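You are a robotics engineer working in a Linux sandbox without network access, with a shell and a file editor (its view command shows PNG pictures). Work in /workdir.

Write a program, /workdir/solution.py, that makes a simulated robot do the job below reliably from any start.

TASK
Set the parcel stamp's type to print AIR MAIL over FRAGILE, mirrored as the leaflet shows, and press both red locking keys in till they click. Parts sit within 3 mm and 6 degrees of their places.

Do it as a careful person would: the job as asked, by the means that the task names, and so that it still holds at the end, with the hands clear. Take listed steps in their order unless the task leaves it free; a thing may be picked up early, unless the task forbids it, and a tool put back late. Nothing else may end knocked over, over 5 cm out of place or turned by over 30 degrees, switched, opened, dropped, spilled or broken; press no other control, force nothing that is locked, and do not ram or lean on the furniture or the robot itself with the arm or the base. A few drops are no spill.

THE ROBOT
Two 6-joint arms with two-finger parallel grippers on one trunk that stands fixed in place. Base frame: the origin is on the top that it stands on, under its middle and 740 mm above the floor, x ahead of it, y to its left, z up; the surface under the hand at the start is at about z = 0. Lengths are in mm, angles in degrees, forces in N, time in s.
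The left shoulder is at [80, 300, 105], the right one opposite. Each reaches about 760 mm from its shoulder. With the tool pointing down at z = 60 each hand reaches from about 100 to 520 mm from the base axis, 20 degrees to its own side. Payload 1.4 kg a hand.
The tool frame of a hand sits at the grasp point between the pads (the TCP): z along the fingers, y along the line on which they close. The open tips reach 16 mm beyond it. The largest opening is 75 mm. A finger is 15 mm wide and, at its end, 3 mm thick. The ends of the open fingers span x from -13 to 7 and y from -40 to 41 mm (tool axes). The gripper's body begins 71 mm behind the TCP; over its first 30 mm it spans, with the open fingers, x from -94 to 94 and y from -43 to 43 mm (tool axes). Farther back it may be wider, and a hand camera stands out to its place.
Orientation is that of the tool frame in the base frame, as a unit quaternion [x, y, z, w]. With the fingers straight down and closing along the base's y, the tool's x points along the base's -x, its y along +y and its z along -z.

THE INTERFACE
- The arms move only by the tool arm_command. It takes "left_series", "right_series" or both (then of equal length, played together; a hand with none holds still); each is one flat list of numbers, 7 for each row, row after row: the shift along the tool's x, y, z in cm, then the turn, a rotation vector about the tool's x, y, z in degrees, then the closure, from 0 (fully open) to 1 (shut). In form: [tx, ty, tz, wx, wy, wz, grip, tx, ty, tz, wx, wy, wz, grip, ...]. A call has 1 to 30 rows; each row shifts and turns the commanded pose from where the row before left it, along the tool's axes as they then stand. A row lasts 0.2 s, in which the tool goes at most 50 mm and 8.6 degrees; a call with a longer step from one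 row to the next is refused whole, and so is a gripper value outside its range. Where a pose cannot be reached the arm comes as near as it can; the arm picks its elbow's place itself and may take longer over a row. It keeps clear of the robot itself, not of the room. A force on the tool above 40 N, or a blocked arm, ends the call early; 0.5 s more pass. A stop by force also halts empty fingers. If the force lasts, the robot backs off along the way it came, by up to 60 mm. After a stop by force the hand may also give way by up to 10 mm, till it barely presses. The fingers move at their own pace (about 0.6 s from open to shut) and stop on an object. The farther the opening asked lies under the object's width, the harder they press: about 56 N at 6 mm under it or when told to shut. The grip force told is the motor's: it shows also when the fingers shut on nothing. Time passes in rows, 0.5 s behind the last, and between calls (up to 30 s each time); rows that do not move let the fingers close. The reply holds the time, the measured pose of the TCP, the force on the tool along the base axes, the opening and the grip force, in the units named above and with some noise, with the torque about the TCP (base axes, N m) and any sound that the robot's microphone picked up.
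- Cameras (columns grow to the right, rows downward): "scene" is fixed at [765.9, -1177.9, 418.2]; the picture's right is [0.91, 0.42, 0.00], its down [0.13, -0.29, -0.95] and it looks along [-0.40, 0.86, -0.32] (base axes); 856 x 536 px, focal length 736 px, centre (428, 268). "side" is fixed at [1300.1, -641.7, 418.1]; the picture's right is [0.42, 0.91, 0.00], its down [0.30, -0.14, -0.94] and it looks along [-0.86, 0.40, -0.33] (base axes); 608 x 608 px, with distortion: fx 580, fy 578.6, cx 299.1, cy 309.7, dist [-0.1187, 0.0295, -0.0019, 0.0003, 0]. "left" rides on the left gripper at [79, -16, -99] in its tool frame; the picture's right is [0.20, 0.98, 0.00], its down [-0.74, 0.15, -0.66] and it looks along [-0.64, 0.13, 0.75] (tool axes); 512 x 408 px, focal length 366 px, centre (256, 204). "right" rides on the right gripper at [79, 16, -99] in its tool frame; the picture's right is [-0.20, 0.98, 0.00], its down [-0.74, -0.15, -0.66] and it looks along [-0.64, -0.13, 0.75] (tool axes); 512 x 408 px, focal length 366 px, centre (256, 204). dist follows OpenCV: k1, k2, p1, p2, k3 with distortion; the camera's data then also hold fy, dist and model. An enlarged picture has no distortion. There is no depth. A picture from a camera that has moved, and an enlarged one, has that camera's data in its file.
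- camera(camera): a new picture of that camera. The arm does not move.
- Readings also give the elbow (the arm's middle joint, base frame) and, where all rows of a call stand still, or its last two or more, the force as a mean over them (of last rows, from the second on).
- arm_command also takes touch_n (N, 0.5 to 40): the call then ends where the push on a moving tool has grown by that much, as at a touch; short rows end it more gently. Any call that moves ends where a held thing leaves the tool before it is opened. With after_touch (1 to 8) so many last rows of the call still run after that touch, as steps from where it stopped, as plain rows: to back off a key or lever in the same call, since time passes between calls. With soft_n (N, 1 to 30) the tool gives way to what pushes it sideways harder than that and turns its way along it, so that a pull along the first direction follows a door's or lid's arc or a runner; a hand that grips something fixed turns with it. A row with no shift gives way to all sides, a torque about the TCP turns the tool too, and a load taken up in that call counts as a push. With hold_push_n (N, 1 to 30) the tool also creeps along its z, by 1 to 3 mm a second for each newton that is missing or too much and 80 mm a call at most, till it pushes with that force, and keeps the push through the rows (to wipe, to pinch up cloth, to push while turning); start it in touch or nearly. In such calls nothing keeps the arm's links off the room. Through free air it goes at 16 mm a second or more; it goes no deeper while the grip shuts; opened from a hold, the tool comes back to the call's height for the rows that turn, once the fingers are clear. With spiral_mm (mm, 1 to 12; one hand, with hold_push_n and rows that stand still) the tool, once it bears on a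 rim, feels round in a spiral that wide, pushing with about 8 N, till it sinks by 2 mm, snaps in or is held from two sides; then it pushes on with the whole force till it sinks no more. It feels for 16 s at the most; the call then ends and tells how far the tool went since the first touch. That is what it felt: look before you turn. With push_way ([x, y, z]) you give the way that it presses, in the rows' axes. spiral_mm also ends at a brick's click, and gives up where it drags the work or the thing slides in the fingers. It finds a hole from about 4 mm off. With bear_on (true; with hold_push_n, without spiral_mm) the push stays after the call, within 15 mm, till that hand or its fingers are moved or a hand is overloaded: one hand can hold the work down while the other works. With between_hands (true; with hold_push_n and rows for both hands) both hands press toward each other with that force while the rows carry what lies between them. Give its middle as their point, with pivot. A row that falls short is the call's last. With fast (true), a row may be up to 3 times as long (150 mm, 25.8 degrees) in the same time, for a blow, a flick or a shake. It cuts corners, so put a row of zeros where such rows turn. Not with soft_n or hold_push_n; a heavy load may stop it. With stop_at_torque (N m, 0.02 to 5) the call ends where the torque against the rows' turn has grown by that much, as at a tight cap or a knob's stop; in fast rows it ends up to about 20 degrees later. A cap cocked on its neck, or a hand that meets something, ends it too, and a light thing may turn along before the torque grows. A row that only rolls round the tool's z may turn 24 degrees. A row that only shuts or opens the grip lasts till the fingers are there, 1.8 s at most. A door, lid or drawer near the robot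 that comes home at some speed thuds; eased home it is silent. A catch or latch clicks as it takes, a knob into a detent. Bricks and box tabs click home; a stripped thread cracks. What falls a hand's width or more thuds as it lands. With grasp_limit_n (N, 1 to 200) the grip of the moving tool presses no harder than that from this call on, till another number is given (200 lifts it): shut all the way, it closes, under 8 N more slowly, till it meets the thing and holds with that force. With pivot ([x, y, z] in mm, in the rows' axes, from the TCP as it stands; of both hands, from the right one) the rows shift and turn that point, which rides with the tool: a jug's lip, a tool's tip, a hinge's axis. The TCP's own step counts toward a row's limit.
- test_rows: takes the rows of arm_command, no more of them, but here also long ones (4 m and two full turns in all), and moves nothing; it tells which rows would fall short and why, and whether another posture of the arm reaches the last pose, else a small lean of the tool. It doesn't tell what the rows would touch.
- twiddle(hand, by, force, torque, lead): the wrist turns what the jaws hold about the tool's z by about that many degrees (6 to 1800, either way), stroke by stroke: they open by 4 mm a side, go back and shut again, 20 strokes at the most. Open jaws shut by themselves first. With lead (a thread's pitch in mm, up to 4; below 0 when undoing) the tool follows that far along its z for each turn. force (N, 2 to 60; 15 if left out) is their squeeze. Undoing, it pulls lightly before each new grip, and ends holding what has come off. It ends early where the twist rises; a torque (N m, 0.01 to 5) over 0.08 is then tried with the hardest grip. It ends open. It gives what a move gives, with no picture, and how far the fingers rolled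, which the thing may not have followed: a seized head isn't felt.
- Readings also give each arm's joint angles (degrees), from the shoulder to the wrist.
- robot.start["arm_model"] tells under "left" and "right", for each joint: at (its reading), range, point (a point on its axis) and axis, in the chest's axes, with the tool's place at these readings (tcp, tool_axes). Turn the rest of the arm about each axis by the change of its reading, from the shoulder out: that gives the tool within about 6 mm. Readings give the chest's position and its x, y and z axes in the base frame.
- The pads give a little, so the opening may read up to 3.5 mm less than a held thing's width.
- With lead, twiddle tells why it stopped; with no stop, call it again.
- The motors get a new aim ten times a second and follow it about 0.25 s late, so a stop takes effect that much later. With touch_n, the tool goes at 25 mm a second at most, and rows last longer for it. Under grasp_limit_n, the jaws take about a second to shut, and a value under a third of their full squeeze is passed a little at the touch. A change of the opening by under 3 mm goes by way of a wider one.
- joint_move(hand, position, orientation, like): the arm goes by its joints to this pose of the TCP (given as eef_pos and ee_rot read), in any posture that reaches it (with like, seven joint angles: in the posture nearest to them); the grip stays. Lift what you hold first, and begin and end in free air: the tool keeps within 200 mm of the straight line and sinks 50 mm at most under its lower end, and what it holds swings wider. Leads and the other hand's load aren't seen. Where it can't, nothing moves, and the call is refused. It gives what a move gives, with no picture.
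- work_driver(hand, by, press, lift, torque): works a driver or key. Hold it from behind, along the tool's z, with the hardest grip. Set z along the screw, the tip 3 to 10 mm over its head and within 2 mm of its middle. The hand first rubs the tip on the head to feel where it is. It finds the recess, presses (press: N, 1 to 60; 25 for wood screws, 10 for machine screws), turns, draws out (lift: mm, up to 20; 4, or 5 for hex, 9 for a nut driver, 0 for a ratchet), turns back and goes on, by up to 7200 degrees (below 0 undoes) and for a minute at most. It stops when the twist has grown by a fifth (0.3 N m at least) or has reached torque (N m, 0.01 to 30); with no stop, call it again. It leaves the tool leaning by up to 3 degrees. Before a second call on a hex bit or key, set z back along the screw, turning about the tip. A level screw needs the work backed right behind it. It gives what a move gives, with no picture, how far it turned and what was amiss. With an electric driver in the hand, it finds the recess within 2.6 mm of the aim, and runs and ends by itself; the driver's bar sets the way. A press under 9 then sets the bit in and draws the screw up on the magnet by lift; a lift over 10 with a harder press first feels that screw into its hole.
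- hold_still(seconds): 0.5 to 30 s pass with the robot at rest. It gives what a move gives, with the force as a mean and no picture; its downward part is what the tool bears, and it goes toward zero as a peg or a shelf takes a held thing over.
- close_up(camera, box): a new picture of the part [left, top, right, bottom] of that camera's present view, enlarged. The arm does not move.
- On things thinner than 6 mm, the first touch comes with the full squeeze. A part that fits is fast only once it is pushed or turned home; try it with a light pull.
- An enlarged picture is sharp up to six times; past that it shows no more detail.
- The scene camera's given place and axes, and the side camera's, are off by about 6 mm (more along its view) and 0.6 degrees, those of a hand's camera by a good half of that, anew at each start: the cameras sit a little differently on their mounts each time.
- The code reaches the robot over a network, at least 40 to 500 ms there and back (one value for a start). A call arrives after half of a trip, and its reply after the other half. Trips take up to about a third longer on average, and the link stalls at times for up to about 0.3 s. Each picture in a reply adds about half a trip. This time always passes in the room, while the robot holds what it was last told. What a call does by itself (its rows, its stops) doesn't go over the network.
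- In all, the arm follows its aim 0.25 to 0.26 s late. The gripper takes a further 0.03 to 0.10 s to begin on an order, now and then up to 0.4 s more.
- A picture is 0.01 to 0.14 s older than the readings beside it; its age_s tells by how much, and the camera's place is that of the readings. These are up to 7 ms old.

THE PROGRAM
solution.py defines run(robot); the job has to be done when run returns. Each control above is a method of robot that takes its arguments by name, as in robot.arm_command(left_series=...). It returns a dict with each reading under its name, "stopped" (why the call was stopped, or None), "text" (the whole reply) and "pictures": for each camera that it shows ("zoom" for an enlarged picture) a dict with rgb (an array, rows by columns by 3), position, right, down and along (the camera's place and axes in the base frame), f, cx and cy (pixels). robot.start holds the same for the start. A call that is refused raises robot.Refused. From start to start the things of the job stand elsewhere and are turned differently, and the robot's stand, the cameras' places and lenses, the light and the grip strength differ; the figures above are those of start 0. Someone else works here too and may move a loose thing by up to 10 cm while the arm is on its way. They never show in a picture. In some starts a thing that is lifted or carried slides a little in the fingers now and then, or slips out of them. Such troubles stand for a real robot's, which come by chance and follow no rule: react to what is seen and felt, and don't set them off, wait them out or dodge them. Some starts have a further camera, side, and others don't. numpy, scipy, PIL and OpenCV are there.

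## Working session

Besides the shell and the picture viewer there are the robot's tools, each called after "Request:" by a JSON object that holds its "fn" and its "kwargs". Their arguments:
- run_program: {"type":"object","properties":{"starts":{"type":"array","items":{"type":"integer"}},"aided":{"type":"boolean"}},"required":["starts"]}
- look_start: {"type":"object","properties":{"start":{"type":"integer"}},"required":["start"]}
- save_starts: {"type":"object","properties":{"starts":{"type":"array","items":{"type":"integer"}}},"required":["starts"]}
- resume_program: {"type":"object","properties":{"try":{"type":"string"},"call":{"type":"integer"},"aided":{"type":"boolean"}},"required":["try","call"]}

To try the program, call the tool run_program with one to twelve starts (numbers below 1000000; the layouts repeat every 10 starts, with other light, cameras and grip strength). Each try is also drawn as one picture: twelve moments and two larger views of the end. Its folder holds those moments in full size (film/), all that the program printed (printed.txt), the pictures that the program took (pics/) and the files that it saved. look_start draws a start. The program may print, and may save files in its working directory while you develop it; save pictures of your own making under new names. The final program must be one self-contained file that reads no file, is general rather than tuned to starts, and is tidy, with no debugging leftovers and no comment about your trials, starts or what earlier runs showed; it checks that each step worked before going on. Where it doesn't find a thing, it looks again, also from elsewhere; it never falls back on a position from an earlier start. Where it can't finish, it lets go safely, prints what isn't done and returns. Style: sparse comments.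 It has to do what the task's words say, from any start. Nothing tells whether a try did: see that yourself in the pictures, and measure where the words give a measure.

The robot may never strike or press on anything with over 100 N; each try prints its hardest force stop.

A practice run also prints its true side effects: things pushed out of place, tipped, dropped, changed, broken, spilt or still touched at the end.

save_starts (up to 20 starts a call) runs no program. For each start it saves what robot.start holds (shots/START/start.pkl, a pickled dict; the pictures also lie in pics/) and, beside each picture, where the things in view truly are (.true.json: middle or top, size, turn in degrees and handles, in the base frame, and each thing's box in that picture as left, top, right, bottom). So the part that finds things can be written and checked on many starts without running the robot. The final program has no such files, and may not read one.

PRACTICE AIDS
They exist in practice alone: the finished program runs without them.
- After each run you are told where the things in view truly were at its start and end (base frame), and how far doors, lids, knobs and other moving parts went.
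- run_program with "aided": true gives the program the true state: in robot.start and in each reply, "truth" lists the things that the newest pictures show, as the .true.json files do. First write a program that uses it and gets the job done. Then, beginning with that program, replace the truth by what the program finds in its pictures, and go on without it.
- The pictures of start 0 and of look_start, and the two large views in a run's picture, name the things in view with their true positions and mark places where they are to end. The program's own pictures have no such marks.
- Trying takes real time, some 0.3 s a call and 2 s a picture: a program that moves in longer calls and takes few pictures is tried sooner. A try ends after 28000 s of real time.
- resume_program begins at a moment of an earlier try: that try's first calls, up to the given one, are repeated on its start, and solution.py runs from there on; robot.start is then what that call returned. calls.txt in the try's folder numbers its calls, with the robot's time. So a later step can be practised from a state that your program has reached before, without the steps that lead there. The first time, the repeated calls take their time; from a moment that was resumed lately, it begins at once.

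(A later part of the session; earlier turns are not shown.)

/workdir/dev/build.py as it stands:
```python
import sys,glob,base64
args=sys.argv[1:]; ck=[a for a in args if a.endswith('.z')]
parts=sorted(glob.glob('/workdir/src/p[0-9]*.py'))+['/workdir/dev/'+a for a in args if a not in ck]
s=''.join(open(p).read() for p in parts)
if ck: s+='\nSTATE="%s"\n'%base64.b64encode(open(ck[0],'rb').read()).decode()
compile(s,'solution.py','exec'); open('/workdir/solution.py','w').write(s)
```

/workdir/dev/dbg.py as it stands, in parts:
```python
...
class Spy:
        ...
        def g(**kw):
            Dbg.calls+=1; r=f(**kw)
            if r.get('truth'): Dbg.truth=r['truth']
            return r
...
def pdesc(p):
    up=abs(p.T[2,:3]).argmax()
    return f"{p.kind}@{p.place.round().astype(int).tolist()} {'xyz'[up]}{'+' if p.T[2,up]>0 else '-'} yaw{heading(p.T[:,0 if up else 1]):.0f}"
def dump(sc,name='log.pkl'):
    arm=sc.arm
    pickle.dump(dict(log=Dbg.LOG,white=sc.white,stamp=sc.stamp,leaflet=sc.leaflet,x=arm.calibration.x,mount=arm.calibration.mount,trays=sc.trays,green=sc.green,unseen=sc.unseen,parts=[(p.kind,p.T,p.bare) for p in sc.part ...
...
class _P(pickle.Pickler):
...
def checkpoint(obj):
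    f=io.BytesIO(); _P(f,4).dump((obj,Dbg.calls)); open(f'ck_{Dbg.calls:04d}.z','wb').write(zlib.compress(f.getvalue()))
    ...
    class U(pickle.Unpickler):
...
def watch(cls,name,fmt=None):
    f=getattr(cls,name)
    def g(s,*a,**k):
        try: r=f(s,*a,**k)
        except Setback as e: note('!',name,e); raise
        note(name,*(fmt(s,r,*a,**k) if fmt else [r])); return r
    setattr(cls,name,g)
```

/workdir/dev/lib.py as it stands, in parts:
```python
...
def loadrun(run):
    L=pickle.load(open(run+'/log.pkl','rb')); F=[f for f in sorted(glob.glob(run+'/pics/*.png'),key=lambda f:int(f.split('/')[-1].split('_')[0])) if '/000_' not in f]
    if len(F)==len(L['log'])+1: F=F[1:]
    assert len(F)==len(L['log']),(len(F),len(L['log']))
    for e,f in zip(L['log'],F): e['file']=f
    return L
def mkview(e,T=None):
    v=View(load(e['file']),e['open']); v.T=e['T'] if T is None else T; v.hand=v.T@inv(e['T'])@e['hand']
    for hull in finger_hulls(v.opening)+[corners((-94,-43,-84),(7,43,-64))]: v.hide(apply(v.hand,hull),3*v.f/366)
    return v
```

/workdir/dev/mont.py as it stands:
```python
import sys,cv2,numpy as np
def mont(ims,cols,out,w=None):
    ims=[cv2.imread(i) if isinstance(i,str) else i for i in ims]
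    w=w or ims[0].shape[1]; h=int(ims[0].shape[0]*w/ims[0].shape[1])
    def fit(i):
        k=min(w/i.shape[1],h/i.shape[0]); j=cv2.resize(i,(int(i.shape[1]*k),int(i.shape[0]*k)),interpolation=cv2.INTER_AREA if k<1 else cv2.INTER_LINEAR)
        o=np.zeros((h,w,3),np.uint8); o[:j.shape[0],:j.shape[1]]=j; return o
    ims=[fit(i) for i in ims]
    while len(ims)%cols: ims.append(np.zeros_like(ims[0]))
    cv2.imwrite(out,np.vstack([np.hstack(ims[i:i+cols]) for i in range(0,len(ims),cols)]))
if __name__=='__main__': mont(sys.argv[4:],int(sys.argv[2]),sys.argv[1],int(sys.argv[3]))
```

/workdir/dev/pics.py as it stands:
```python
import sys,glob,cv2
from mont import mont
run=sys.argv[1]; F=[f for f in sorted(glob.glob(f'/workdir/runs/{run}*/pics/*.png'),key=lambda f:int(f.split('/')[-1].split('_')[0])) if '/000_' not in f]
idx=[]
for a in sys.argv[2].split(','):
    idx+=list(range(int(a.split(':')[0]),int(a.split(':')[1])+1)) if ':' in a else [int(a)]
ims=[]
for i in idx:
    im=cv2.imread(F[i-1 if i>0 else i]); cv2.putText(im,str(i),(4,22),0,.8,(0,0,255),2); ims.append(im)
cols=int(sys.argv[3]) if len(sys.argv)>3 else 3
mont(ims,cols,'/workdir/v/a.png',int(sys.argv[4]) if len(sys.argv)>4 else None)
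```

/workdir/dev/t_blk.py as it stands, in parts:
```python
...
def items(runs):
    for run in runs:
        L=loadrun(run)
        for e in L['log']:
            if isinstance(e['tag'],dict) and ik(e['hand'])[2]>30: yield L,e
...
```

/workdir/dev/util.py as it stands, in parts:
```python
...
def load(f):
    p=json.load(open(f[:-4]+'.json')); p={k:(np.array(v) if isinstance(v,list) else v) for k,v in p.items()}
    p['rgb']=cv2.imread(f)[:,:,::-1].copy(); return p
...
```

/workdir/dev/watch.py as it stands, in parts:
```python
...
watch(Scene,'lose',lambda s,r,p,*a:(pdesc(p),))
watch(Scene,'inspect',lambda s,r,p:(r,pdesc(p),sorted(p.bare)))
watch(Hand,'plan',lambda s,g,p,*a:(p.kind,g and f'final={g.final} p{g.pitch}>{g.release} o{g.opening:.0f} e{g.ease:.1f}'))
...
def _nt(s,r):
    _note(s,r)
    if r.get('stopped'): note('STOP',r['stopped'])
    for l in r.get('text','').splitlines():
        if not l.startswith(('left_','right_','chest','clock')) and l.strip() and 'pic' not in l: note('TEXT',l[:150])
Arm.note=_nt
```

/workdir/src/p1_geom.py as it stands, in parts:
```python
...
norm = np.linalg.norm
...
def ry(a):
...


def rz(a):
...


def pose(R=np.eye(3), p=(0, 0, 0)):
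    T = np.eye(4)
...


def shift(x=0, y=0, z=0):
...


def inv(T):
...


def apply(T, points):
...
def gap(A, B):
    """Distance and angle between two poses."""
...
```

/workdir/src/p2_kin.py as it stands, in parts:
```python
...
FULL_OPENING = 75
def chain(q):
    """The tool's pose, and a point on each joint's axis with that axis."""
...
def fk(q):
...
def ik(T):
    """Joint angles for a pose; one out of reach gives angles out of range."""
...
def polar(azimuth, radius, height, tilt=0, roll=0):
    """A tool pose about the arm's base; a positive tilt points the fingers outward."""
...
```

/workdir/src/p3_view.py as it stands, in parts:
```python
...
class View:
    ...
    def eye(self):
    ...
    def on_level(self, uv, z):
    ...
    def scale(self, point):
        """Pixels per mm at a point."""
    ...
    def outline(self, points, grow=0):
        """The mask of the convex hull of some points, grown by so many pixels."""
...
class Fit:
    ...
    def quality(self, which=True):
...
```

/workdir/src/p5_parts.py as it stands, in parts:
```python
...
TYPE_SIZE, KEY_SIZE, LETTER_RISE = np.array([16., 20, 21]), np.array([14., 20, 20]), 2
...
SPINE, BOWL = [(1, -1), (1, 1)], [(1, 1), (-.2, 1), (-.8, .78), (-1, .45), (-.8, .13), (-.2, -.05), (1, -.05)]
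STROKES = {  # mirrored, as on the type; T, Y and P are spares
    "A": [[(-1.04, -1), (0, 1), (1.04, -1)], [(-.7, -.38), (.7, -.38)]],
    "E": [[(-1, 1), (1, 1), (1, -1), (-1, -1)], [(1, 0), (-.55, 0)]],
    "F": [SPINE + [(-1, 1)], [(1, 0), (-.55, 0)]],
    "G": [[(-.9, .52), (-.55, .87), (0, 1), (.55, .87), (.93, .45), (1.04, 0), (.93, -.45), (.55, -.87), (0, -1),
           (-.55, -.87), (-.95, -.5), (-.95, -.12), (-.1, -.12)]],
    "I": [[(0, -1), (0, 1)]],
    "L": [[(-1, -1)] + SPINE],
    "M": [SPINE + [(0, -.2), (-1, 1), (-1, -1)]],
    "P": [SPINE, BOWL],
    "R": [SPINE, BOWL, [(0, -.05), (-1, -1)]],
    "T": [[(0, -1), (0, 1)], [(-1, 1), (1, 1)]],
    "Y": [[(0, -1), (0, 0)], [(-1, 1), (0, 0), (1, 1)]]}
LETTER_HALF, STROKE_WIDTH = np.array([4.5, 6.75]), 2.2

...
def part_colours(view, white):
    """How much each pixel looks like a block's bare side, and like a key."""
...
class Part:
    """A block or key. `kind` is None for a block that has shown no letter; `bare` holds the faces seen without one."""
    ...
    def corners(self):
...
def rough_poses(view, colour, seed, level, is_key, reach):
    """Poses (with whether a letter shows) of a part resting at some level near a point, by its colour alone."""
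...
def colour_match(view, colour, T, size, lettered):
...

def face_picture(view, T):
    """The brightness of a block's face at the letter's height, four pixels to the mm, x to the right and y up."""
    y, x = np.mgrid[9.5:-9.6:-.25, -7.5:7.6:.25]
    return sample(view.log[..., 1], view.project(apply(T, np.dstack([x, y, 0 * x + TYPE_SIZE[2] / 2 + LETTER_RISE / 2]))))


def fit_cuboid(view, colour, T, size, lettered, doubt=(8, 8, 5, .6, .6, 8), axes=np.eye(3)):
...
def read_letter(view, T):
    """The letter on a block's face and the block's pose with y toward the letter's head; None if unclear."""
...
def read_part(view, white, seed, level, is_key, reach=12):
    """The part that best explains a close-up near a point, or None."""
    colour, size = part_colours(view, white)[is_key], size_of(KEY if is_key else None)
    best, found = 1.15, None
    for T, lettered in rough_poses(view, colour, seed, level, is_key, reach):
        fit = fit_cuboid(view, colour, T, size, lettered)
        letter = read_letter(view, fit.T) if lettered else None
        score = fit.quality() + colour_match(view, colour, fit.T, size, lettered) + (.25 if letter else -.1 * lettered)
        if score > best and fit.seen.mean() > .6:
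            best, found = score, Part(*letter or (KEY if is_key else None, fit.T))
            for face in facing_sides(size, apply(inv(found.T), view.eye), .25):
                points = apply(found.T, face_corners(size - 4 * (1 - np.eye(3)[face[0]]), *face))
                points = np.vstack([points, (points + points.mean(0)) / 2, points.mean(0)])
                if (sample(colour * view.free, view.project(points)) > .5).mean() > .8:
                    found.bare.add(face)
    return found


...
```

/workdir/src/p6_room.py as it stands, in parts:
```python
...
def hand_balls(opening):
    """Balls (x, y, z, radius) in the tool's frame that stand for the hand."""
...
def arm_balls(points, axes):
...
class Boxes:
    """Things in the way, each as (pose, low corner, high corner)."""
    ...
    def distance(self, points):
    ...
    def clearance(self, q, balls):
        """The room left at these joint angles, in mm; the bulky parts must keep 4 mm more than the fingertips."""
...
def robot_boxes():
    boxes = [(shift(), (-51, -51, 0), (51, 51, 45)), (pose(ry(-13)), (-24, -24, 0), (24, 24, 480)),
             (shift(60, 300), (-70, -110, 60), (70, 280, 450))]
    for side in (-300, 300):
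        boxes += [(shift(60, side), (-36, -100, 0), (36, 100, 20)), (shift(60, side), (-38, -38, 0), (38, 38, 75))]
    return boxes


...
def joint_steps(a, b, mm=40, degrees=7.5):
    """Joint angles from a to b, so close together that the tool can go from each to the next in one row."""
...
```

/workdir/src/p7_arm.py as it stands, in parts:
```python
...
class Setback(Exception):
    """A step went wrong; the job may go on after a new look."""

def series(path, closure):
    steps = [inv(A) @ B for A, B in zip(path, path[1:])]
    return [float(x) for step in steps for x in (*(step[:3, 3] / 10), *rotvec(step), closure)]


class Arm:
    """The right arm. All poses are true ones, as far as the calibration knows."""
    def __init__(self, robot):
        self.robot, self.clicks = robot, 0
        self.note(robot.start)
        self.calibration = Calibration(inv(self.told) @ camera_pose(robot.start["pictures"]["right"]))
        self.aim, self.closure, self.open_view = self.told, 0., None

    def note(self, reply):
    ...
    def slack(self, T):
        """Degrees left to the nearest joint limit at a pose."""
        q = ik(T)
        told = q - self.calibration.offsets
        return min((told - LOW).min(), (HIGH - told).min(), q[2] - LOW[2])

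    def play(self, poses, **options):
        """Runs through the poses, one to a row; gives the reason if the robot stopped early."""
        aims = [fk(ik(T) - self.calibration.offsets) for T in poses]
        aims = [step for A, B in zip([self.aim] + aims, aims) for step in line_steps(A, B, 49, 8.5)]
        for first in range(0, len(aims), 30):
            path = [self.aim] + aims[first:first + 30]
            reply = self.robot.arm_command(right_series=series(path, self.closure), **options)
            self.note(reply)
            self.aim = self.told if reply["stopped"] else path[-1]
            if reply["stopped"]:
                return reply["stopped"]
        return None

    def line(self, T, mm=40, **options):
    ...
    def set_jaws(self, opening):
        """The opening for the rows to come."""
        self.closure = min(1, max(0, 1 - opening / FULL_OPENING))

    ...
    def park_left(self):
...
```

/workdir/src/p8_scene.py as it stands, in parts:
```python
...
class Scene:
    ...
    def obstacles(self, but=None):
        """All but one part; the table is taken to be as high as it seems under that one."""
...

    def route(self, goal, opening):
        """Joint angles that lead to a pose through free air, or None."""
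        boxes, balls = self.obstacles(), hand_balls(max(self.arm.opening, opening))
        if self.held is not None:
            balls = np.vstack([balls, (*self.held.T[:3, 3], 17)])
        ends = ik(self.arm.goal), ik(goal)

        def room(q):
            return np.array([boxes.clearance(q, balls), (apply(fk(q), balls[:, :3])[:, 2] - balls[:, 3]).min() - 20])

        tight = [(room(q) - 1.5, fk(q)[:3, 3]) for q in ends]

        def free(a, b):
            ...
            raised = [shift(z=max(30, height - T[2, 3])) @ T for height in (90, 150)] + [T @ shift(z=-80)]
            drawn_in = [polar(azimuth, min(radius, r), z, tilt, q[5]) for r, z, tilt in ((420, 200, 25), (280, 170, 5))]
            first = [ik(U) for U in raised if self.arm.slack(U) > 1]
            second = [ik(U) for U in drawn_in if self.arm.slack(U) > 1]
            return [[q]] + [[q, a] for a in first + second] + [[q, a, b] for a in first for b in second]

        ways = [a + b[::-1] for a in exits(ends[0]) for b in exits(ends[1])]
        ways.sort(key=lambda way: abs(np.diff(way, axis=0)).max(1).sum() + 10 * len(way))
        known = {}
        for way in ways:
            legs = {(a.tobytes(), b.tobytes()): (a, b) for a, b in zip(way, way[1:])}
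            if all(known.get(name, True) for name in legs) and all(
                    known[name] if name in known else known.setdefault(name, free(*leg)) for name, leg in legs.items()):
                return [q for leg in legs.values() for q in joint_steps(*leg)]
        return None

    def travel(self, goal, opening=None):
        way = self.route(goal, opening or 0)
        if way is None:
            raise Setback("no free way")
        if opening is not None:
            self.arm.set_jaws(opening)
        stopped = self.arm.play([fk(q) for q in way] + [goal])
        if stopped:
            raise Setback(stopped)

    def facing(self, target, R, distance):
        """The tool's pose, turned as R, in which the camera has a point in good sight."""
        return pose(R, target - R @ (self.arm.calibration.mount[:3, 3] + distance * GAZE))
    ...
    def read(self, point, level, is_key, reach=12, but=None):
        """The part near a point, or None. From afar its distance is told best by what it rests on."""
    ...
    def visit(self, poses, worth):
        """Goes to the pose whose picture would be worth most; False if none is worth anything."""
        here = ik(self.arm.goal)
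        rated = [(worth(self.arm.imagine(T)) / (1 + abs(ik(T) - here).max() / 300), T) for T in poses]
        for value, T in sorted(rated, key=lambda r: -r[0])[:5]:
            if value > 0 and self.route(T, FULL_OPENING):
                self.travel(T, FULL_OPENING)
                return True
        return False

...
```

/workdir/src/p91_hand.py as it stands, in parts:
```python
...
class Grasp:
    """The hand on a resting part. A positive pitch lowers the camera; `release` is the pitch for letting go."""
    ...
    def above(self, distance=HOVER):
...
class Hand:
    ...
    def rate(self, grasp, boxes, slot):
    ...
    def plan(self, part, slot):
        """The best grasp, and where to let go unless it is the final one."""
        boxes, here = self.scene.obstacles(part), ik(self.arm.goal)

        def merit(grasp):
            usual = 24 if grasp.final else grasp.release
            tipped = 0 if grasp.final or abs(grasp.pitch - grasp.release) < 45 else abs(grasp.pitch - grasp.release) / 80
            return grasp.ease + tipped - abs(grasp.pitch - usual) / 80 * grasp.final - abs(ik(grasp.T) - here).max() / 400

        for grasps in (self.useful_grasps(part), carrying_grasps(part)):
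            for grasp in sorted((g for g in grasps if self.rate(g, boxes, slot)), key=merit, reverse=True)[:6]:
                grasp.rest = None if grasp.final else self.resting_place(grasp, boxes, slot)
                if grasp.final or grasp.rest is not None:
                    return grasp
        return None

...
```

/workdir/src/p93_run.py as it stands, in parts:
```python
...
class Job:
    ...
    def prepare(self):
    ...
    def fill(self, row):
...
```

View /workdir/v/a.png

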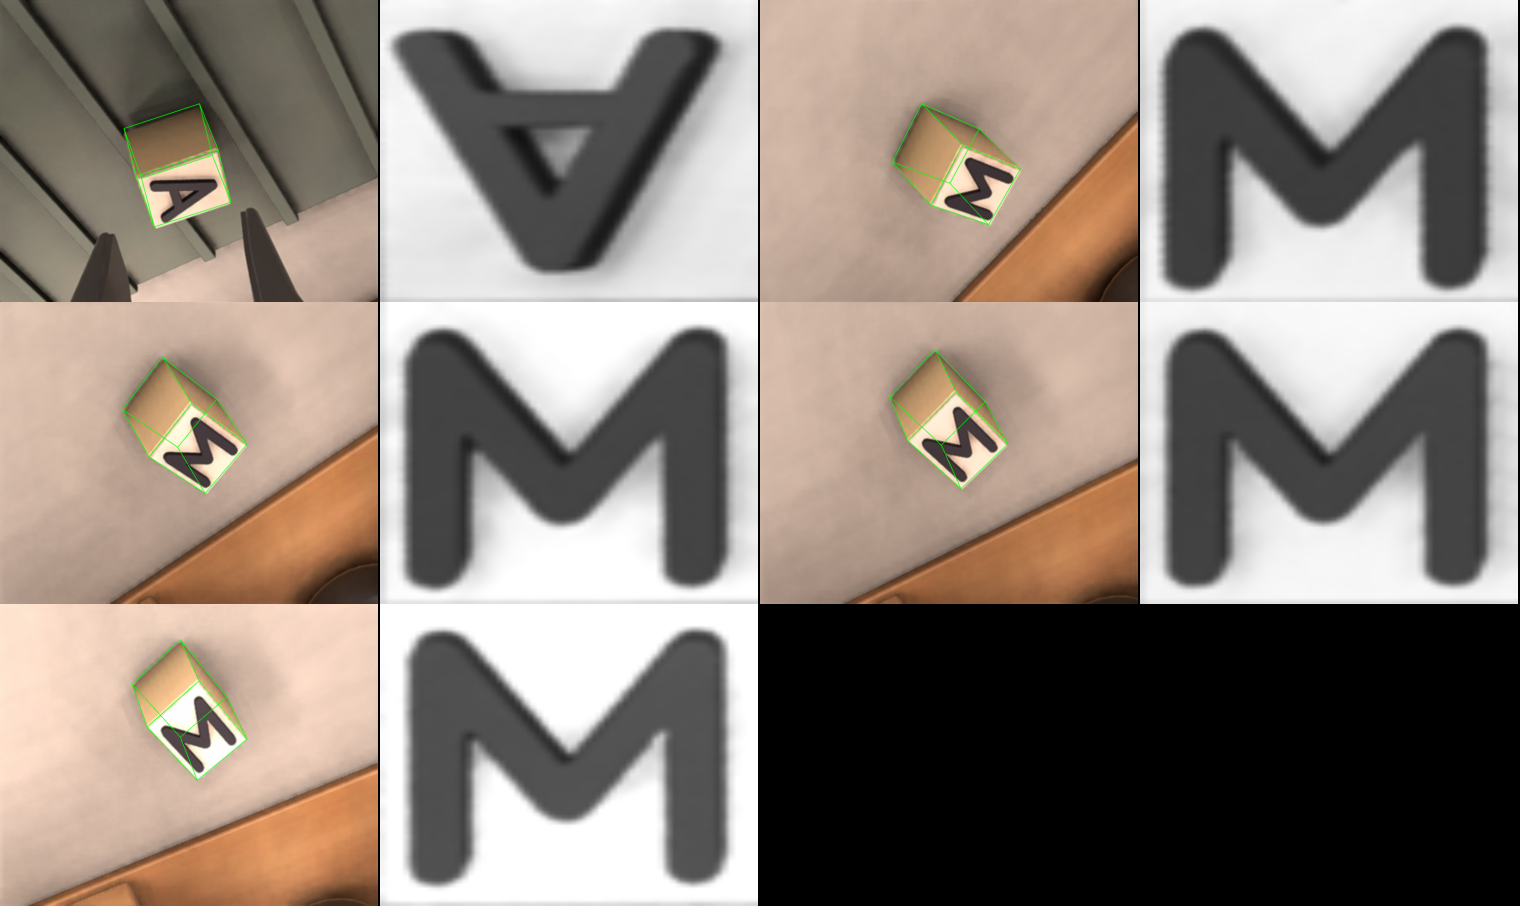

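```bash
cd /workdir/dev; cat > t_set.py <<'E'
from lib import *
from multiprocessing import Pool
def job(a):
    run,i=a; L=LL[run]; e=L['log'][i]; v=mkview(e)
    if v.f<500 or e['open']<22 and e['open']>5: return None
    uv=np.array(v.free.shape[::-1])/2; seed=v.on_level(uv,10)
    if norm(seed-v.eye)>600: return None
    colour=part_colours(v,L['white'])[0]; R=[]
    for T,let in rough_poses(v,colour,seed,0,False,16):
        for doubt in ((8,8,5,.6,.6,8),(8,8,5,8,8,8)):
            fit=fit_cuboid(v,colour,T,TYPE_SIZE,let,doubt)
            R.append(dict(T=fit.T,let=let,tilt=doubt[3]>1,q=fit.quality(),c=colour_match(v,colour,fit.T,TYPE_SIZE,let),seen=fit.seen.mean()))
    return dict(run=run,i=i,R=R)
LL={r:loadrun('../runs/'+r) for r in ('014_start5','015_start0','021_start0')}
if __name__=='__main__':
    with Pool(2) as p: D=[d for d in p.map(job,[(r,i) for r in LL for i in range(len(LL[r]['log']))],4) if d and d['R']]
    pickle.dump(D,open('set1.pkl','wb')); print(len(D))
E
time OMP_NUM_THREADS=1 python3 t_set.py
```

```text
227
real	3m2.260s
user	5m57.959s
sys	0m1.413s
```

```bash
cd /workdir/dev; cat > t_set2.py <<'E'
from lib import *
D=pickle.load(open('set1.pkl','rb')); LL={r:loadrun('../runs/'+r) for r in ('014_start5','015_start0','021_start0')}
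def scores(face,sweep,S=STROKES,half=LETTER_HALF,w=STROKE_WIDTH,only=None):
    R=[]
    for letter, strokes in S.items():
        if only and letter!=only[0]: continue
        for way in (1,) if letter == "I" else (1, -1):
            if only and way!=only[1]: continue
            drawn = np.ones((71, 55), np.float32)
            for stroke, along in itertools.product(strokes, np.linspace(-1, 1, 5)):
                uv = (way * np.array(stroke) * half + along * sweep) * (4, -4) + (27, 35)
                cv2.polylines(drawn, [(uv * 16).round().astype(np.int32)], False, 0, int(4 * w), shift=4)
            R.append((cv2.matchTemplate(face, cv2.GaussianBlur(drawn, (0, 0), 1.2), cv2.TM_CCOEFF_NORMED).max(),letter,way))
    return sorted(R)[::-1]
if __name__=='__main__':
  F=[]; bare=[]
  for d in D:
    v=mkview(LL[d['run']]['log'][d['i']]); b=max(d['R'],key=lambda r:r['q']+r['c']-.12*r['tilt']); T=b['T']; eye=apply(inv(T),v.eye)-(0,0,10.5)
    if b['q']+b['c']<1.05: continue
    if b['let']:
        face=np.exp(face_picture(v,T)); sweep=np.clip(eye[:2]/max(eye[2],1),-3,3); s=scores(face,sweep)
        F.append((s[0][1],s[0][2],s[0][0],s[1][0],s[1][1],face,sweep,eye[2]/norm(eye),b['q']+b['c'],d['run'],d['i']))
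    else:
        colour=part_colours(v,LL[d['run']]['white'])[0]; P=apply(T,corners(-TYPE_SIZE/2,TYPE_SIZE/2)); k=v.scale(T[:3,3])
        ring=(v.outline(P,6*k)-v.outline(P,2*k))*v.free>0
        bare.append((round(b['q'],2),round(b['c'],2),round(b['seen'],2),b['tilt'],round(float(colour[ring].mean()),2),T[:3,3].round().tolist(),d['run'][:3],d['i']+1))
  pickle.dump(F,open('faces.pkl','wb'))
  for l in STROKES:
    f=[x for x in F if x[0]==l]; print(l,len(f),' '.join(f'{x[2]:.2f}/{x[3]:.2f}' for x in sorted(f,key=lambda x:x[2])[::max(1,len(f)//7)]))
  for b in sorted(bare,key=lambda b:b[0]+b[1]): print(*b)
E
OMP_NUM_THREADS=1 python3 t_set2.py | cut -c1-150
```

```text
A 24 0.77/0.76 0.87/0.78 0.94/0.79 0.95/0.68 0.96/0.75 0.96/0.78 0.96/0.71 0.96/0.76
E 2 0.45/0.37 0.85/0.65
F 1 0.88/0.72
G 2 0.85/0.60 0.94/0.72
I 16 0.50/0.34 0.90/0.69 0.92/0.76 0.95/0.77 0.95/0.69 0.95/0.83 0.96/0.82 0.98/0.64
L 13 0.25/0.24 0.42/0.42 0.43/0.32 0.47/0.28 0.90/0.63 0.93/0.68 0.94/0.60 0.94/0.67 0.94/0.60 0.95/0.64 0.95/0.58 0.96/0.70 0.96/0.65
M 72 0.35/0.33 0.67/0.50 0.70/0.51 0.73/0.49 0.74/0.48 0.76/0.72 0.78/0.77 0.81/0.77
P 4 0.41/0.39 0.51/0.47 0.91/0.72 0.91/0.74
R 9 0.67/0.49 0.86/0.63 0.88/0.65 0.89/0.65 0.92/0.71 0.93/0.70 0.94/0.79 0.95/0.81 0.96/0.80
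T 9 0.17/0.16 0.31/0.29 0.63/0.52 0.87/0.69 0.89/0.71 0.93/0.72 0.93/0.71 0.93/0.76 0.95/0.71
Y 2 0.88/0.72 0.93/0.78
0.33 0.75 1.0 False 0.25 [265.0, -740.0, 4.0] 021 66
0.23 0.86 1.0 False 0.73 [-184.0, 226.0, 11.0] 014 71
0.4 0.87 1.0 False 0.5 [205.0, -812.0, 25.0] 021 71
0.45 0.84 1.0 False 0.29 [254.0, -759.0, 5.0] 021 65
0.48 0.88 1.0 False 0.36 [248.0, -770.0, 11.0] 021 64
0.49 0.88 0.82 False 0.15 [-22.0, -419.0, 6.0] 014 50
0.48 0.89 1.0 False 0.24 [273.0, -831.0, 13.0] 021 67
0.53 0.88 0.94 False 0.27 [265.0, -708.0, 16.0] 015 75
0.67 0.75 1.0 False 0.0 [648.0, -584.0, 11.0] 014 96
0.52 0.9 0.82 True 0.34 [216.0, -817.0, 9.0] 021 63
0.63 0.8 0.3 False 0.08 [77.0, -493.0, 11.0] 021 62
0.66 0.79 1.0 False 0.0 [651.0, -583.0, 10.0] 014 98
0.58 0.88 1.0 False 0.29 [279.0, -817.0, 5.0] 021 69
0.61 0.86 0.39 True 0.0 [3.0, -348.0, 7.0] 014 52
0.6 0.88 0.54 False 0.26 [-31.0, -398.0, 6.0] 014 51
0.7 0.8 1.0 False 0.0 [650.0, -584.0, 8.0] 014 28
0.64 0.89 1.0 False 0.31 [278.0, -821.0, 8.0] 021 68
0.62 0.92 0.81 False 0.2 [84.0, -693.0, 16.0] 015 58
0.77 0.8 0.36 False 0.0 [110.0, -745.0, 12.0] 015 59
0.88 0.73 1.0 False 0.11 [400.0, -442.0, 10.0] 021 135
0.9 0.75 1.0 False 0.11 [426.0, -438.0, 11.0] 021 152
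0.93 0.74 0.2 False 0.0 [351.0, -461.0, 7.0] 015 47
0.93 0.84 1.0 False 0.0 [430.0, -587.0, 15.0] 021 105
0.91 0.87 1.0 False 0.0 [328.0, -431.0, 12.0] 021 111
0.9 0.88 1.0 False 0.0 [427.0, -437.0, 13.0] 021 165
0.9 0.88 1.0 False 0.0 [427.0, -437.0, 13.0] 021 166
0.92 0.86 1.0 False 0.0 [262.0, -390.0, 10.0] 021 177
0.92 0.88 1.0 False 0.0 [414.0, -596.0, 6.0] 015 33
0.93 0.87 1.0 False 0.0 [359.0, -431.0, 11.0] 021 122
0.93 0.87 1.0 False 0.05 [426.0, -437.0, 13.0] 021 161
0.93 0.87 1.0 False 0.05 [426.0, -437.0, 13.0] 021 162
0.94 0.87 1.0 False 0.0 [419.0, -604.0, 14.0] 021 76
0.93 0.88 1.0 False 0.0 [416.0, -595.0, 15.0] 021 87
0.94 0.87 1.0 False 0.0 [399.0, -440.0, 12.0] 021 136
0.94 0.87 1.0 False 0.0 [430.0, -437.0, 13.0] 021 151
0.94 0.87 1.0 False 0.0 [425.0, -437.0, 12.0] 021 159
0.94 0.88 1.0 False 0.0 [430.0, -587.0, 15.0] 021 106
0.94 0.88 1.0 False 0.0 [425.0, -436.0, 11.0] 021 153
0.94 0.88 1.0 False 0.0 [426.0, -436.0, 10.0] 021 158
0.95 0.88 1.0 False 0.0 [745.0, -304.0, 12.0] 014 43
0.94 0.89 1.0 False 0.0 [415.0, -595.0, 15.0] 021 92
0.94 0.89 1.0 False 0.0 [416.0, -595.0, 15.0] 021 94
0.95 0.88 1.0 False 0.0 [437.0, -423.0, 13.0] 021 169
0.93 0.9 1.0 False 0.0 [438.0, -420.0, 12.0] 021 174
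0.95 0.89 1.0 False 0.0 [429.0, -588.0, 15.0] 021 108
0.96 0.88 0.91 False 0.0 [426.0, -438.0, 11.0] 021 168
0.95 0.89 1.0 False 0.0 [437.0, -421.0, 12.0] 021 172
0.94 0.91 1.0 False 0.0 [334.0, -433.0, 11.0] 021 112
0.95 0.9 1.0 False 0.0 [437.0, -420.0, 12.0] 021 171
0.94 0.92 1.0 False 0.0 [216.0, -150.0, 11.0] 014 54
0.96 0.9 1.0 False 0.0 [362.0, -432.0, 12.0] 021 129
0.96 0.9 1.0 False 0.0 [402.0, -440.0, 12.0] 021 146
0.96 0.91 0.77 False 0.02 [334.0, -433.0, 12.0] 021 114
0.96 0.91 1.0 False 0.0 [362.0, -432.0, 12.0] 021 128
0.95 0.92 0.84 False 0.01 [370.0, -437.0, 11.0] 021 131
0.96 0.91 1.0 False 0.0 [403.0, -440.0, 12.0] 021 144
0.95 0.92 1.0 False 0.0 [264.0, -390.0, 10.0] 021 178
0.97 0.92 0.81 False 0.0 [406.0, -443.0, 12.0] 021 148
```

```bash
cd /workdir/dev; cat > t_set3.py <<'E'
from t_set2 import *
F=pickle.load(open('faces.pkl','rb')); ims=[]
for l in STROKES:
    f=[x for x in F if x[0]==l and x[2]>(.65 if l=='M' else .8)][::1]; f=f[::max(1,len(f)//10)]
    def ev(S,w=STROKE_WIDTH): return np.mean([scores(x[5],x[6],{l:S},w=w,only=(l,x[1]))[0][0] for x in f])
    base=ev(STROKES[l])
    r=sorted((ev([np.array(s)*(sx,sy) for s in STROKES[l]],w),sx,sy,w) for sx in (.92,1,1.08,1.16,1.22) for sy in (.97,1,1.03) for w in (2,2.25,2.5))[-1]
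    print(l,len(f),round(base,3),np.round(r,3))
    if l=='M':
        print(sorted((round(ev([[(a,-1),(a,1),(0,b),(-a,1),(-a,-1)]]),3),a,b) for a in (1.08,1.12,1.16,1.2) for b in (-.2,-.3,-.4,-.5))[-3:])
    x=max(f,key=lambda x:x[7]); im=x[5] if x[1]==1 else x[5][::-1,::-1]; ims.append(np.dstack([cv2.resize(im.clip(0,255).astype(np.uint8),None,fx=3,fy=3)]*3))
out(ims,11,130)
E
OMP_NUM_THREADS=1 python3 t_set3.py; cp ../v/a.png ../v/b.png; python3 pics.py 014 28,96,98 3 400
```

```text
A 11 0.94 [0.94 1.   0.97 2.  ]
E 1 0.852 [0.89 0.92 0.97 2.  ]
F 1 0.878 [0.94 0.92 0.97 2.  ]
G 2 0.893 [0.89 1.08 0.97 2.  ]
I 15 0.939 [0.94 1.22 1.   2.  ]
L 9 0.94 [0.95 0.92 0.97 2.  ]
M 11 0.741 [0.89 1.16 0.97 2.  ]
[(np.float32(0.912), 1.12, -0.4), (np.float32(0.914), 1.16, -0.3), (np.float32(0.922), 1.16, -0.4)]
P 2 0.912 [0.91 1.   1.   2.  ]
R 8 0.916 [0.92 1.   0.97 2.  ]
T 6 0.918 [0.93 1.16 1.   2.  ]
Y 2 0.903 [0.92 1.08 0.97 2.  ]
```

View /workdir/v/b.png

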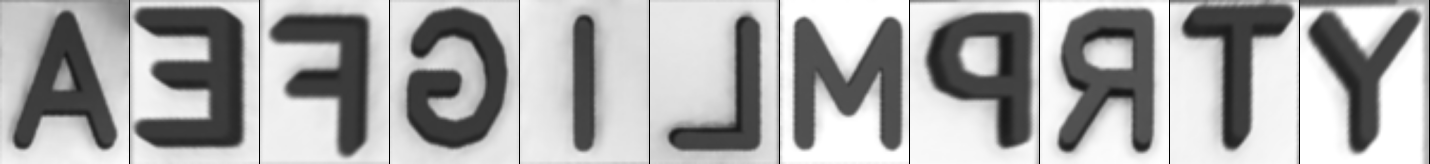

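View /workdir/v/a.png

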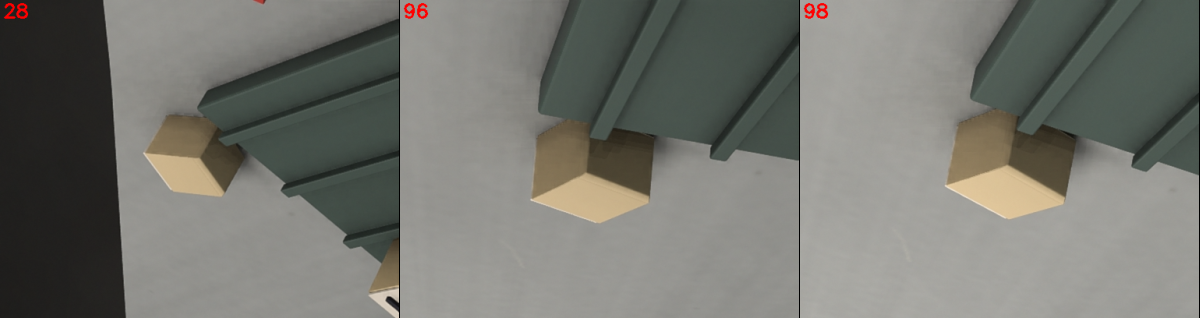

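```bash
cd /workdir; python3 - <<'E'
def sub(path,a,b,n=1):
    s=open(path).read(); assert s.count(a)>=1,(path,a); open(path,'w').write(s.replace(a,b,n))
P='src/p5_parts.py'
sub(P,'''    "E": [[(-1, 1), (1, 1), (1, -1), (-1, -1)], [(1, 0), (-.55, 0)]],
    "F": [SPINE + [(-1, 1)], [(1, 0), (-.55, 0)]],
''','''    "E": [[(-.92, 1), (.92, 1), (.92, -1), (-.92, -1)], [(.92, 0), (-.5, 0)]],
    "F": [[(-.92, 1), (.92, 1), (.92, -1)], [(.92, 0), (-.5, 0)]],
''')
sub(P,'''    "L": [[(-1, -1)] + SPINE],
    "M": [SPINE + [(0, -.2), (-1, 1), (-1, -1)]],
''','''    "L": [[(-.92, -1), (.92, -1), (.92, 1)]],
    "M": [[(1.16, -1), (1.16, 1), (0, -.4), (-1.16, 1), (-1.16, -1)]],
''')
sub(P,'''[(-1, 1), (1, 1)]],
    "Y": [[(0, -1), (0, 0)], [(-1, 1), (0, 0), (1, 1)]]}
LETTER_HALF, STROKE_WIDTH = np.array([4.5, 6.75]), 2.2''','''[(-1.1, 1), (1.1, 1)]],
    "Y": [[(0, -1), (0, 0)], [(-1.05, 1), (0, 0), (1.05, 1)]]}
LETTER_HALF, STROKE_WIDTH = np.array([4.5, 6.6]), 2''')
sub(P,'''        fit = fit_cuboid(view, colour, T, size, lettered)
        letter = read_letter(view, fit.T) if lettered else None
        score = fit.quality() + colour_match(view, colour, fit.T, size, lettered) + (.25 if letter else -.1 * lettered)
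        if score > best and fit.seen.mean() > .6:
''','''        fit = fit_cuboid(view, colour, T, size, lettered)
        if fit.quality() < .8 and level > 3:  # it may rest on a rib or a rail
            tilted = fit_cuboid(view, colour, T, size, lettered, (8, 8, 5, 8, 8, 8))
            fit = tilted if tilted.quality() > max(.75, fit.quality() + .15) else fit
        letter = read_letter(view, fit.T) if lettered else None
        score = fit.quality() + colour_match(view, colour, fit.T, size, lettered) + (.25 if letter else -.1 * lettered)
        if score > best and fit.seen.mean() > .6 and (letter or fit.quality() - spill(view, colour, fit.T, size) > .55):
''')
sub(P,'''def face_picture(view, T):''','''def spill(view, colour, T, size):
    """How much of a part's colour lies in a ring around it."""
    points, px = apply(T, corners(-size / 2, size / 2)), view.scale(T[:3, 3])
    ring = (view.outline(points, 6 * px) - view.outline(points, 2 * px)) * view.free
    return (colour * ring).sum() / max(1, ring.sum())


def face_picture(view, T):''')
P='src/p7_arm.py'
sub(P,'''            self.aim = self.told if reply["stopped"] else path[-1]
            if reply["stopped"]:
                return reply["stopped"]
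''','''            stopped = reply["stopped"]
            if not stopped and "out of reach" in reply["text"]:
                stopped = "out of reach"
                self.barred.append(poses[-1])
            self.aim = self.told if stopped else path[-1]
            if stopped:
                return stopped
''')
sub(P,"        self.robot, self.clicks = robot, 0\n","        self.robot, self.clicks = robot, 0\n        self.barred = []  # poses that the robot would not take\n")
sub(P,'''        q = ik(T)
        told = q''','''        if any(norm(T[:3, 3] - U[:3, 3]) < 25 and gap(T, U)[1] < 7 for U in self.barred):
            return -1
        q = ik(T)
        told = q''')
P='src/p8_scene.py'
sub(P,'''        stopped = self.arm.play([fk(q) for q in way] + [goal])
        if stopped:
''','''        stopped = self.arm.play([fk(q) for q in way] + [goal])
        if not stopped and (np.array(gap(self.arm.T, goal)) > (6, 2.5)).any():
            self.arm.aim = self.arm.told  # from here on, the aim makes up for the sag
            stopped = self.arm.line(goal)
        if stopped:
''')
E
cat > dev/e17.py <<'E'
def run(robot):
    arm=Arm(robot); arm.park_left(); arm.line(polar(20,300,200,5)); rng=np.random.default_rng(1); B=robot_boxes(); out=[]
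    n=0
    while n<260:
        place=np.array([rng.uniform(40,190),rng.uniform(-330,110),10.]); g=Grasp(Part('A',pose(p=place)),rz(rng.uniform(0,360))[:,0],rng.uniform(-25,45),0,2)
        if min(arm.slack(g.T),arm.slack(shift(z=130)@g.T))<2: continue
        q=ik(g.T); c=Boxes(B,-50).clearance(q,hand_balls(75))
        if not -3<c<32: continue
        n+=1
        path=[arm.aim]+[fk(x) for x in np.linspace(ik(arm.aim),ik(shift(z=130)@g.T),9)[1:]]+[shift(z=z)@g.T for z in (90,50,20,0)]
        try: r=robot.test_rows(right_series=series(path,0))
        except robot.Refused as e: print('ref',e); continue
        out.append((g.T,r['text']))
        if n<3: print(r.keys(),r['text'])
    pickle.dump(out,open('probe.pkl','wb'))
E
cd dev; python3 build.py dbg.py e17.py
```

```text
(no output)
```

Request:
{"fn": "run_program", "kwargs": {"starts": [0]}}

```text
start 0: the program ran to its end; ended at 52 s after 262 calls; force stops 0; side effects: none; picture: runs/022_start0/film.png
truly, at the start (base frame, mm): letter a type block middle [100.0, -38.0, 12.0], turned -82.0 degrees; letter a type block middle [325.0, 181.0, 12.0], turned 74.0 degrees; letter i type block middle [236.0, -297.0, 12.0], turned 5.0 degrees; letter i type block middle [384.0, -64.0, 12.0], turned 125.0 degrees; letter i type block middle [363.0, -385.0, 12.0], turned 8.0 degrees; letter r type block middle [736.0, -264.0, 12.0], turned -28.0 degrees; letter r type block middle [354.0, -463.0, 12.0], turned 149.0 degrees; blank type block middle [416.0, -588.0, 11.0], turned -126.0 degrees; letter m type block middle [330.0, -331.0, 12.0], turned 155.0 degrees; letter l type block middle [457.0, -196.0, 12.0], turned -30.0 degrees; letter l type block middle [612.0, -231.0,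 12.0], turned -49.0 degrees; letter f type block middle [64.0, -161.0, 12.0], turned -7.0 degrees; letter g type block middle [65.0, -82.0, 12.0], turned -13.0 degrees; letter e type block middle [142.0, 84.0, 12.0], turned -81.0 degrees; locking key middle [508.0, -342.0, 10.0], turned -2.0 degrees; locking key middle [741.0, -504.0, 10.0], turned -115.0 degrees
truly, at the end (base frame, mm): letter a type block middle [100.0, -38.0, 12.0], turned -82.0 degrees; letter a type block middle [325.0, 181.0, 12.0], turned 74.0 degrees; letter i type block middle [236.0, -297.0, 12.0], turned 5.0 degrees; letter i type block middle [384.0, -64.0, 12.0], turned 125.0 degrees; letter i type block middle [363.0, -385.0, 12.0], turned 8.0 degrees; letter r type block middle [736.0, -264.0, 12.0], turned -28.0 degrees; letter r type block middle [354.0, -463.0, 12.0], turned 149.0 degrees; blank type block middle [416.0, -588.0, 11.0], turned -126.0 degrees; letter m type block middle [330.0, -331.0, 12.0], turned 155.0 degrees; letter l type block middle [457.0, -196.0, 12.0], turned -30.0 degrees; letter l type block middle [612.0, -231.0, 12.0], turned -49.0 degrees; letter f type block middle [64.0, -161.0, 12.0], turned -7.0 degrees; letter g type block middle [65.0, -82.0, 12.0], turned -13.0 degrees; letter e type block middle [142.0, 84.0, 12.0], turned -81.0 degrees; locking key middle [508.0, -342.0, 10.0], turned -2.0 degrees; locking key middle [741.0, -504.0, 10.0], turned -115.0 degrees
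dict_keys(['stopped', 'text', 'right hand would fall short', 'pictures']) right hand would fall short: row 11, 12 (row 11: the arm would meet the robot's body; short by 16.0 mm and 0.0 degrees; another posture of the arm reaches the last pose)
dict_keys(['stopped', 'text', 'every row is in reach', 'pictures']) every row is in reach
```

```bash
cd /workdir/dev; cat > t_probe.py <<'E'
from lib import *
import re,collections
D=pickle.load(open('../runs/022_start0/probe.pkl','rb')); B=robot_boxes(); R=[]
print(collections.Counter(re.sub(r'[\d.]+','',t.split(': ',2)[-1].split(';')[0]) for T,t in D))
for T,t in D:
    q=ik(T); balls=hand_balls(75); P=apply(T,balls[:,:3]); 
    d=[(Boxes([b]).distance(P)-balls[:,3]) for b in (B[0],B[1],B[3],B[4])]
    rad=np.hypot(P[:,0],P[:,1])-balls[:,3]; _,pts,ax=chain(q); A=arm_balls(pts,ax)
    own=Boxes([B[2]],-99).clearance(q,balls)
    R.append((t.startswith('right hand'),'body' in t,*[round(x.min()) for x in d],round(own),round(rad.min()),round(P[rad.argmin(),2]),round((np.hypot(A[:,0],A[:,1])-A[:,3]).min()),T[:2,3].round().tolist(),t[23:75]))
print('bad')
for r in sorted([r for r in R if r[0]],key=lambda r:r[7])[::2]: print(*r[1:])
print('good near mast',sorted((r[7],r[8],r[2],r[3]) for r in R if not r[0])[:25])
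print('good near base',sorted((r[4],r[5],r[6]) for r in R if not r[0])[:15], sorted(r[6] for r in R if not r[0])[:15])
E
python3 t_probe.py | cut -c1-400 | head -70
```

```text
Counter({'every row is in reach': 202, "the arm would meet the robot's body": 58})
bad
True 58 5 138 185 110 3 122 91 [124.0, -10.0] hort: row 12 (row 12: the arm would meet the robot's
True -1 16 100 93 54 18 103 47 [86.0, -78.0] hort: row 12 (row 12: the arm would meet the robot's
True 12 6 128 177 110 20 90 25 [129.0, 15.0] hort: row 11, 12 (row 11: the arm would meet the rob
True 4 7 175 230 60 23 72 -9 [118.0, 70.0] hort: row 11, 12 (row 11: the arm would meet the rob
True 2 17 102 146 107 24 82 7 [103.0, -32.0] hort: row 11 (row 11: the arm would meet the robot's
True 11 9 156 209 32 29 75 30 [99.0, 80.0] hort: row 11, 12 (row 11: the arm would meet the rob
True -1 27 140 163 89 33 100 61 [95.0, -19.0] hort: row 12 (row 12: the arm would meet the robot's
True 0 16 175 212 16 37 126 5 [52.0, 63.0] hort: row 12 (row 12: the arm would meet the robot's
True 34 26 40 21 6 50 118 75 [52.0, -94.0] hort: row 11, 12 (row 11: the arm would meet the rob
True 12 47 4 50 56 52 127 125 [109.0, -54.0] hort: row 11, 12 (row 11: the arm would meet the rob
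True 22 42 6 17 30 57 126 113 [80.0, -99.0] hort: row 10, 11, 12 (row 10: the arm would meet the
True 47 37 30 30 -1 60 94 73 [62.0, -152.0] hort: row 12 (row 12: the arm would meet the robot's
True 24 53 56 28 8 62 126 91 [96.0, -111.0] hort: row 12 (row 12: the arm would meet the robot's
True 12 55 17 70 65 69 124 99 [126.0, -54.0] hort: row 11, 12 (row 11: the arm would meet the rob
True 44 54 15 57 33 71 90 78 [97.0, -145.0] hort: row 12 (row 12: the arm would meet the robot's
True 52 59 4 45 26 78 115 85 [51.0, -168.0] hort: row 11, 12 (row 11: the arm would meet the rob
True 41 62 28 41 -2 79 105 98 [85.0, -162.0] hort: row 12 (row 12: the arm would meet the robot's
True 46 68 13 38 19 87 132 89 [61.0, -146.0] hort: row 11, 12 (row 11: the arm would meet the rob
True 53 68 29 37 3 92 89 118 [119.0, -158.0] hort: row 12 (row 12: the arm would meet the robot's
True 47 89 16 38 33 102 135 133 [143.0, -93.0] hort: row 12 (row 12: the arm would meet the robot's
True 87 96 16 32 17 119 107 144 [106.0, -159.0] hort: row 11, 12 (row 11: the arm would meet the rob
True 88 101 1 7 -1 121 118 142 [71.0, -188.0] hort: row 11, 12 (row 11: the arm would meet the rob
True 92 111 30 10 13 130 124 210 [129.0, -149.0] hort: row 10, 11, 12 (row 10: the arm would meet the
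True 98 128 17 35 25 144 124 205 [111.0, -147.0] hort: row 12 (row 12: the arm would meet the robot's
True 88 126 12 28 29 151 81 151 [155.0, -165.0] hort: row 12 (row 12: the arm would meet the robot's
True 100 133 22 6 -1 153 123 151 [103.0, -198.0] hort: row 11, 12 (row 11: the arm would meet the rob
True 134 154 7 15 12 174 124 243 [141.0, -176.0] hort: row 12 (row 12: the arm would meet the robot's
True 154 188 40 17 7 208 116 258 [181.0, -232.0] hort: row 11, 12 (row 11: the arm would meet the rob
True 165 192 39 16 2 215 108 256 [164.0, -295.0] hort: row 11, 12 (row 11: the arm would meet the rob
good near mast [(8, 159, 5, 17), (10, 157, 5, 18), (16, 151, 10, 4), (20, 139, 60, 23), (22, 116, 13, 19), (22, 142, 34, 5), (23, 121, 16, 15), (24, 119, 1, 26), (26, 120, 45, 28), (27, 87, -1, 14), (27, 110, 16, 7), (27, 120, 5, 14), (27, 130, 13, 2), (27, 138, 49, 27), (28, 158, 25, 33), (29, 113, 4, 13), (29, 129, 1, 15), (30, 88, 5, 25), (30, 94, 22, 7), (30, 113, 15, 20), (30, 113, 49, 30), (
good near base [(8, 49, 35), (23, 60, 45), (25, 26, 25), (25, 33, 30), (27, 24, 29), (28, 58, 53), (29, 48, 42), (29, 52, 37), (29, 53, 38), (29, 64, 53), (29, 67, 67), (30, 21, 26), (30, 25, 25), (31, 24, 27), (31, 50, 38)] [-2, 0, 3, 5, 5, 7, 7, 7, 8, 9, 9, 10, 10, 11, 11]
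```

```bash
cd /workdir; python3 - <<'E'
def sub(path,a,b,n=1):
    s=open(path).read(); assert s.count(a)>=1,(path,a); open(path,'w').write(s.replace(a,b,n))
P='src/p7_arm.py'
sub(P,'''            stopped = reply["stopped"]
            if not stopped and "out of reach" in reply["text"]:
                stopped = "out of reach"
                self.barred.append(poses[-1])
''','''            stopped = reply["stopped"] or ("out of reach" if "out of reach" in reply["text"] else None)
''')
sub(P,"        self.barred = []  # poses that the robot would not take\n","")
sub(P,'''        if any(norm(T[:3, 3] - U[:3, 3]) < 25 and gap(T, U)[1] < 7 for U in self.barred):
            return -1
''','')
sub(P,'''    def play(self, poses, **options):
        """Runs through the poses, one to a row; gives the reason if the robot stopped early."""
        aims = [fk(ik(T) - self.calibration.offsets) for T in poses]
''','''    def aims(self, poses):
        return [fk(ik(T) - self.calibration.offsets) for T in poses]

    def allows(self, poses, opening):
        """Whether the robot would go through these poses; it keeps a wide berth from its own body."""
        path = [self.aim] + self.aims(poses[::-math.ceil(len(poses) / 30)][::-1])
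        return "fall short" not in self.robot.test_rows(right_series=series(path, closure_for(opening)))["text"]

    def play(self, poses, **options):
        """Runs through the poses, one to a row; gives the reason if the robot stopped early."""
        aims = self.aims(poses)
''')
sub(P,"self.closure = min(1, max(0, 1 - opening / FULL_OPENING))","self.closure = closure_for(opening)")
sub(P,'''def series(path, closure):''','''def closure_for(opening):
    return min(1, max(0, 1 - opening / FULL_OPENING))


def series(path, closure):''')
P='src/p8_scene.py'
sub(P,'''    def route(self, goal, opening):
        """Joint angles that lead to a pose through free air, or None."""
        boxes, balls = self.obstacles(), hand_balls(max(self.arm.opening, opening))
''','''    def route(self, goal, opening, beyond=()):
        """Poses that lead to a pose through free air, or None. The robot must also allow those beyond it."""
        boxes, balls = self.obstacles(), hand_balls(max(self.arm.opening, opening))
''')
sub(P,'''        known = {}
        for way in ways:
''','''        known, refusals = {}, 0
        for way in ways:
''')
sub(P,'''                return [q for leg in legs.values() for q in joint_steps(*leg)]
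        return None

    def travel(self, goal, opening=None):
        way = self.route(goal, opening or 0)
        if way is None:
            raise Setback("no free way")
        if opening is not None:
            self.arm.set_jaws(opening)
        stopped = self.arm.play([fk(q) for q in way] + [goal])
''','''                poses = [fk(q) for leg in legs.values() for q in joint_steps(*leg)]
                if self.arm.allows(poses + list(beyond), opening):
                    return poses
                refusals += 1
                if refusals == (2 if beyond else 6):
                    break
        return None

    def travel(self, goal, opening=None, way=None):
        way = way or self.route(goal, self.arm.opening if opening is None else opening)
        if way is None:
            raise Setback("no free way")
        if opening is not None:
            self.arm.set_jaws(opening)
        stopped = self.arm.play(way + [goal])
''')
sub(P,'''            if value > 0 and self.route(T, FULL_OPENING):
                self.travel(T, FULL_OPENING)
''','''            way = value > 0 and self.route(T, FULL_OPENING)
            if way:
                self.travel(T, FULL_OPENING, way)
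''')
P='src/p91_hand.py'
sub(P,'''            for grasp in sorted((g for g in grasps if self.rate(g, boxes, slot)), key=merit, reverse=True)[:6]:
''','''            ranked = sorted((g for g in grasps if self.rate(g, boxes, slot)), key=merit, reverse=True)[:40]
            allowed = (g for g in ranked if self.scene.route(g.above(), g.opening, [shift(z=-1.5) @ g.T]))
            for grasp in itertools.islice(allowed, 6):
''')
P='src/p6_room.py'
sub(P,"boxes = [(shift(), (-51, -51, 0), (51, 51, 45)), (pose(ry(-13)), (-24, -24, 0), (24, 24, 480)),","boxes = [(shift(), (-51, -51, 0), (51, 51, 55)), (pose(ry(-13)), (-32, -32, 0), (32, 32, 480)),")
s=open('dev/watch.py').read()
s=s.replace("if not l.startswith(('left_','right_','chest','clock'))","if not l.startswith(('left','right_','right joints','stops so','chest','clock'))")
s=s.replace("watch(Scene,'inspect',lambda s,r,p:(r,pdesc(p),sorted(p.bare)))","watch(Scene,'inspect',lambda s,r,p:r and (pdesc(p),sorted(p.bare)))")
s+='''
_allows=Arm.allows
def _al(s,*a):
    r=_allows(s,*a)
    if not r: note('refused')
    return r
Arm.allows=_al
'''
open('dev/watch.py','w').write(s)
sub('dev/dbg.py',"        note(name,*(fmt(s,r,*a,**k) if fmt else [r])); return r","        x=fmt(s,r,*a,**k) if fmt else [r]\n        if x: note(name,*x)\n        return r")
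E
cat > dev/e18.py <<'E'
def run(robot):
    robot=Spy(robot); j=Job(robot); sc=j.scene
    try:
        j.prepare(); note([pdesc(p) for p in sc.parts]); checkpoint(j)
        while len(sc.rows[0])<9: j.fill(0)
    finally: dump(sc)
E
cd dev; python3 build.py dbg.py watch.py e18.py
```

```text
(no output)
```

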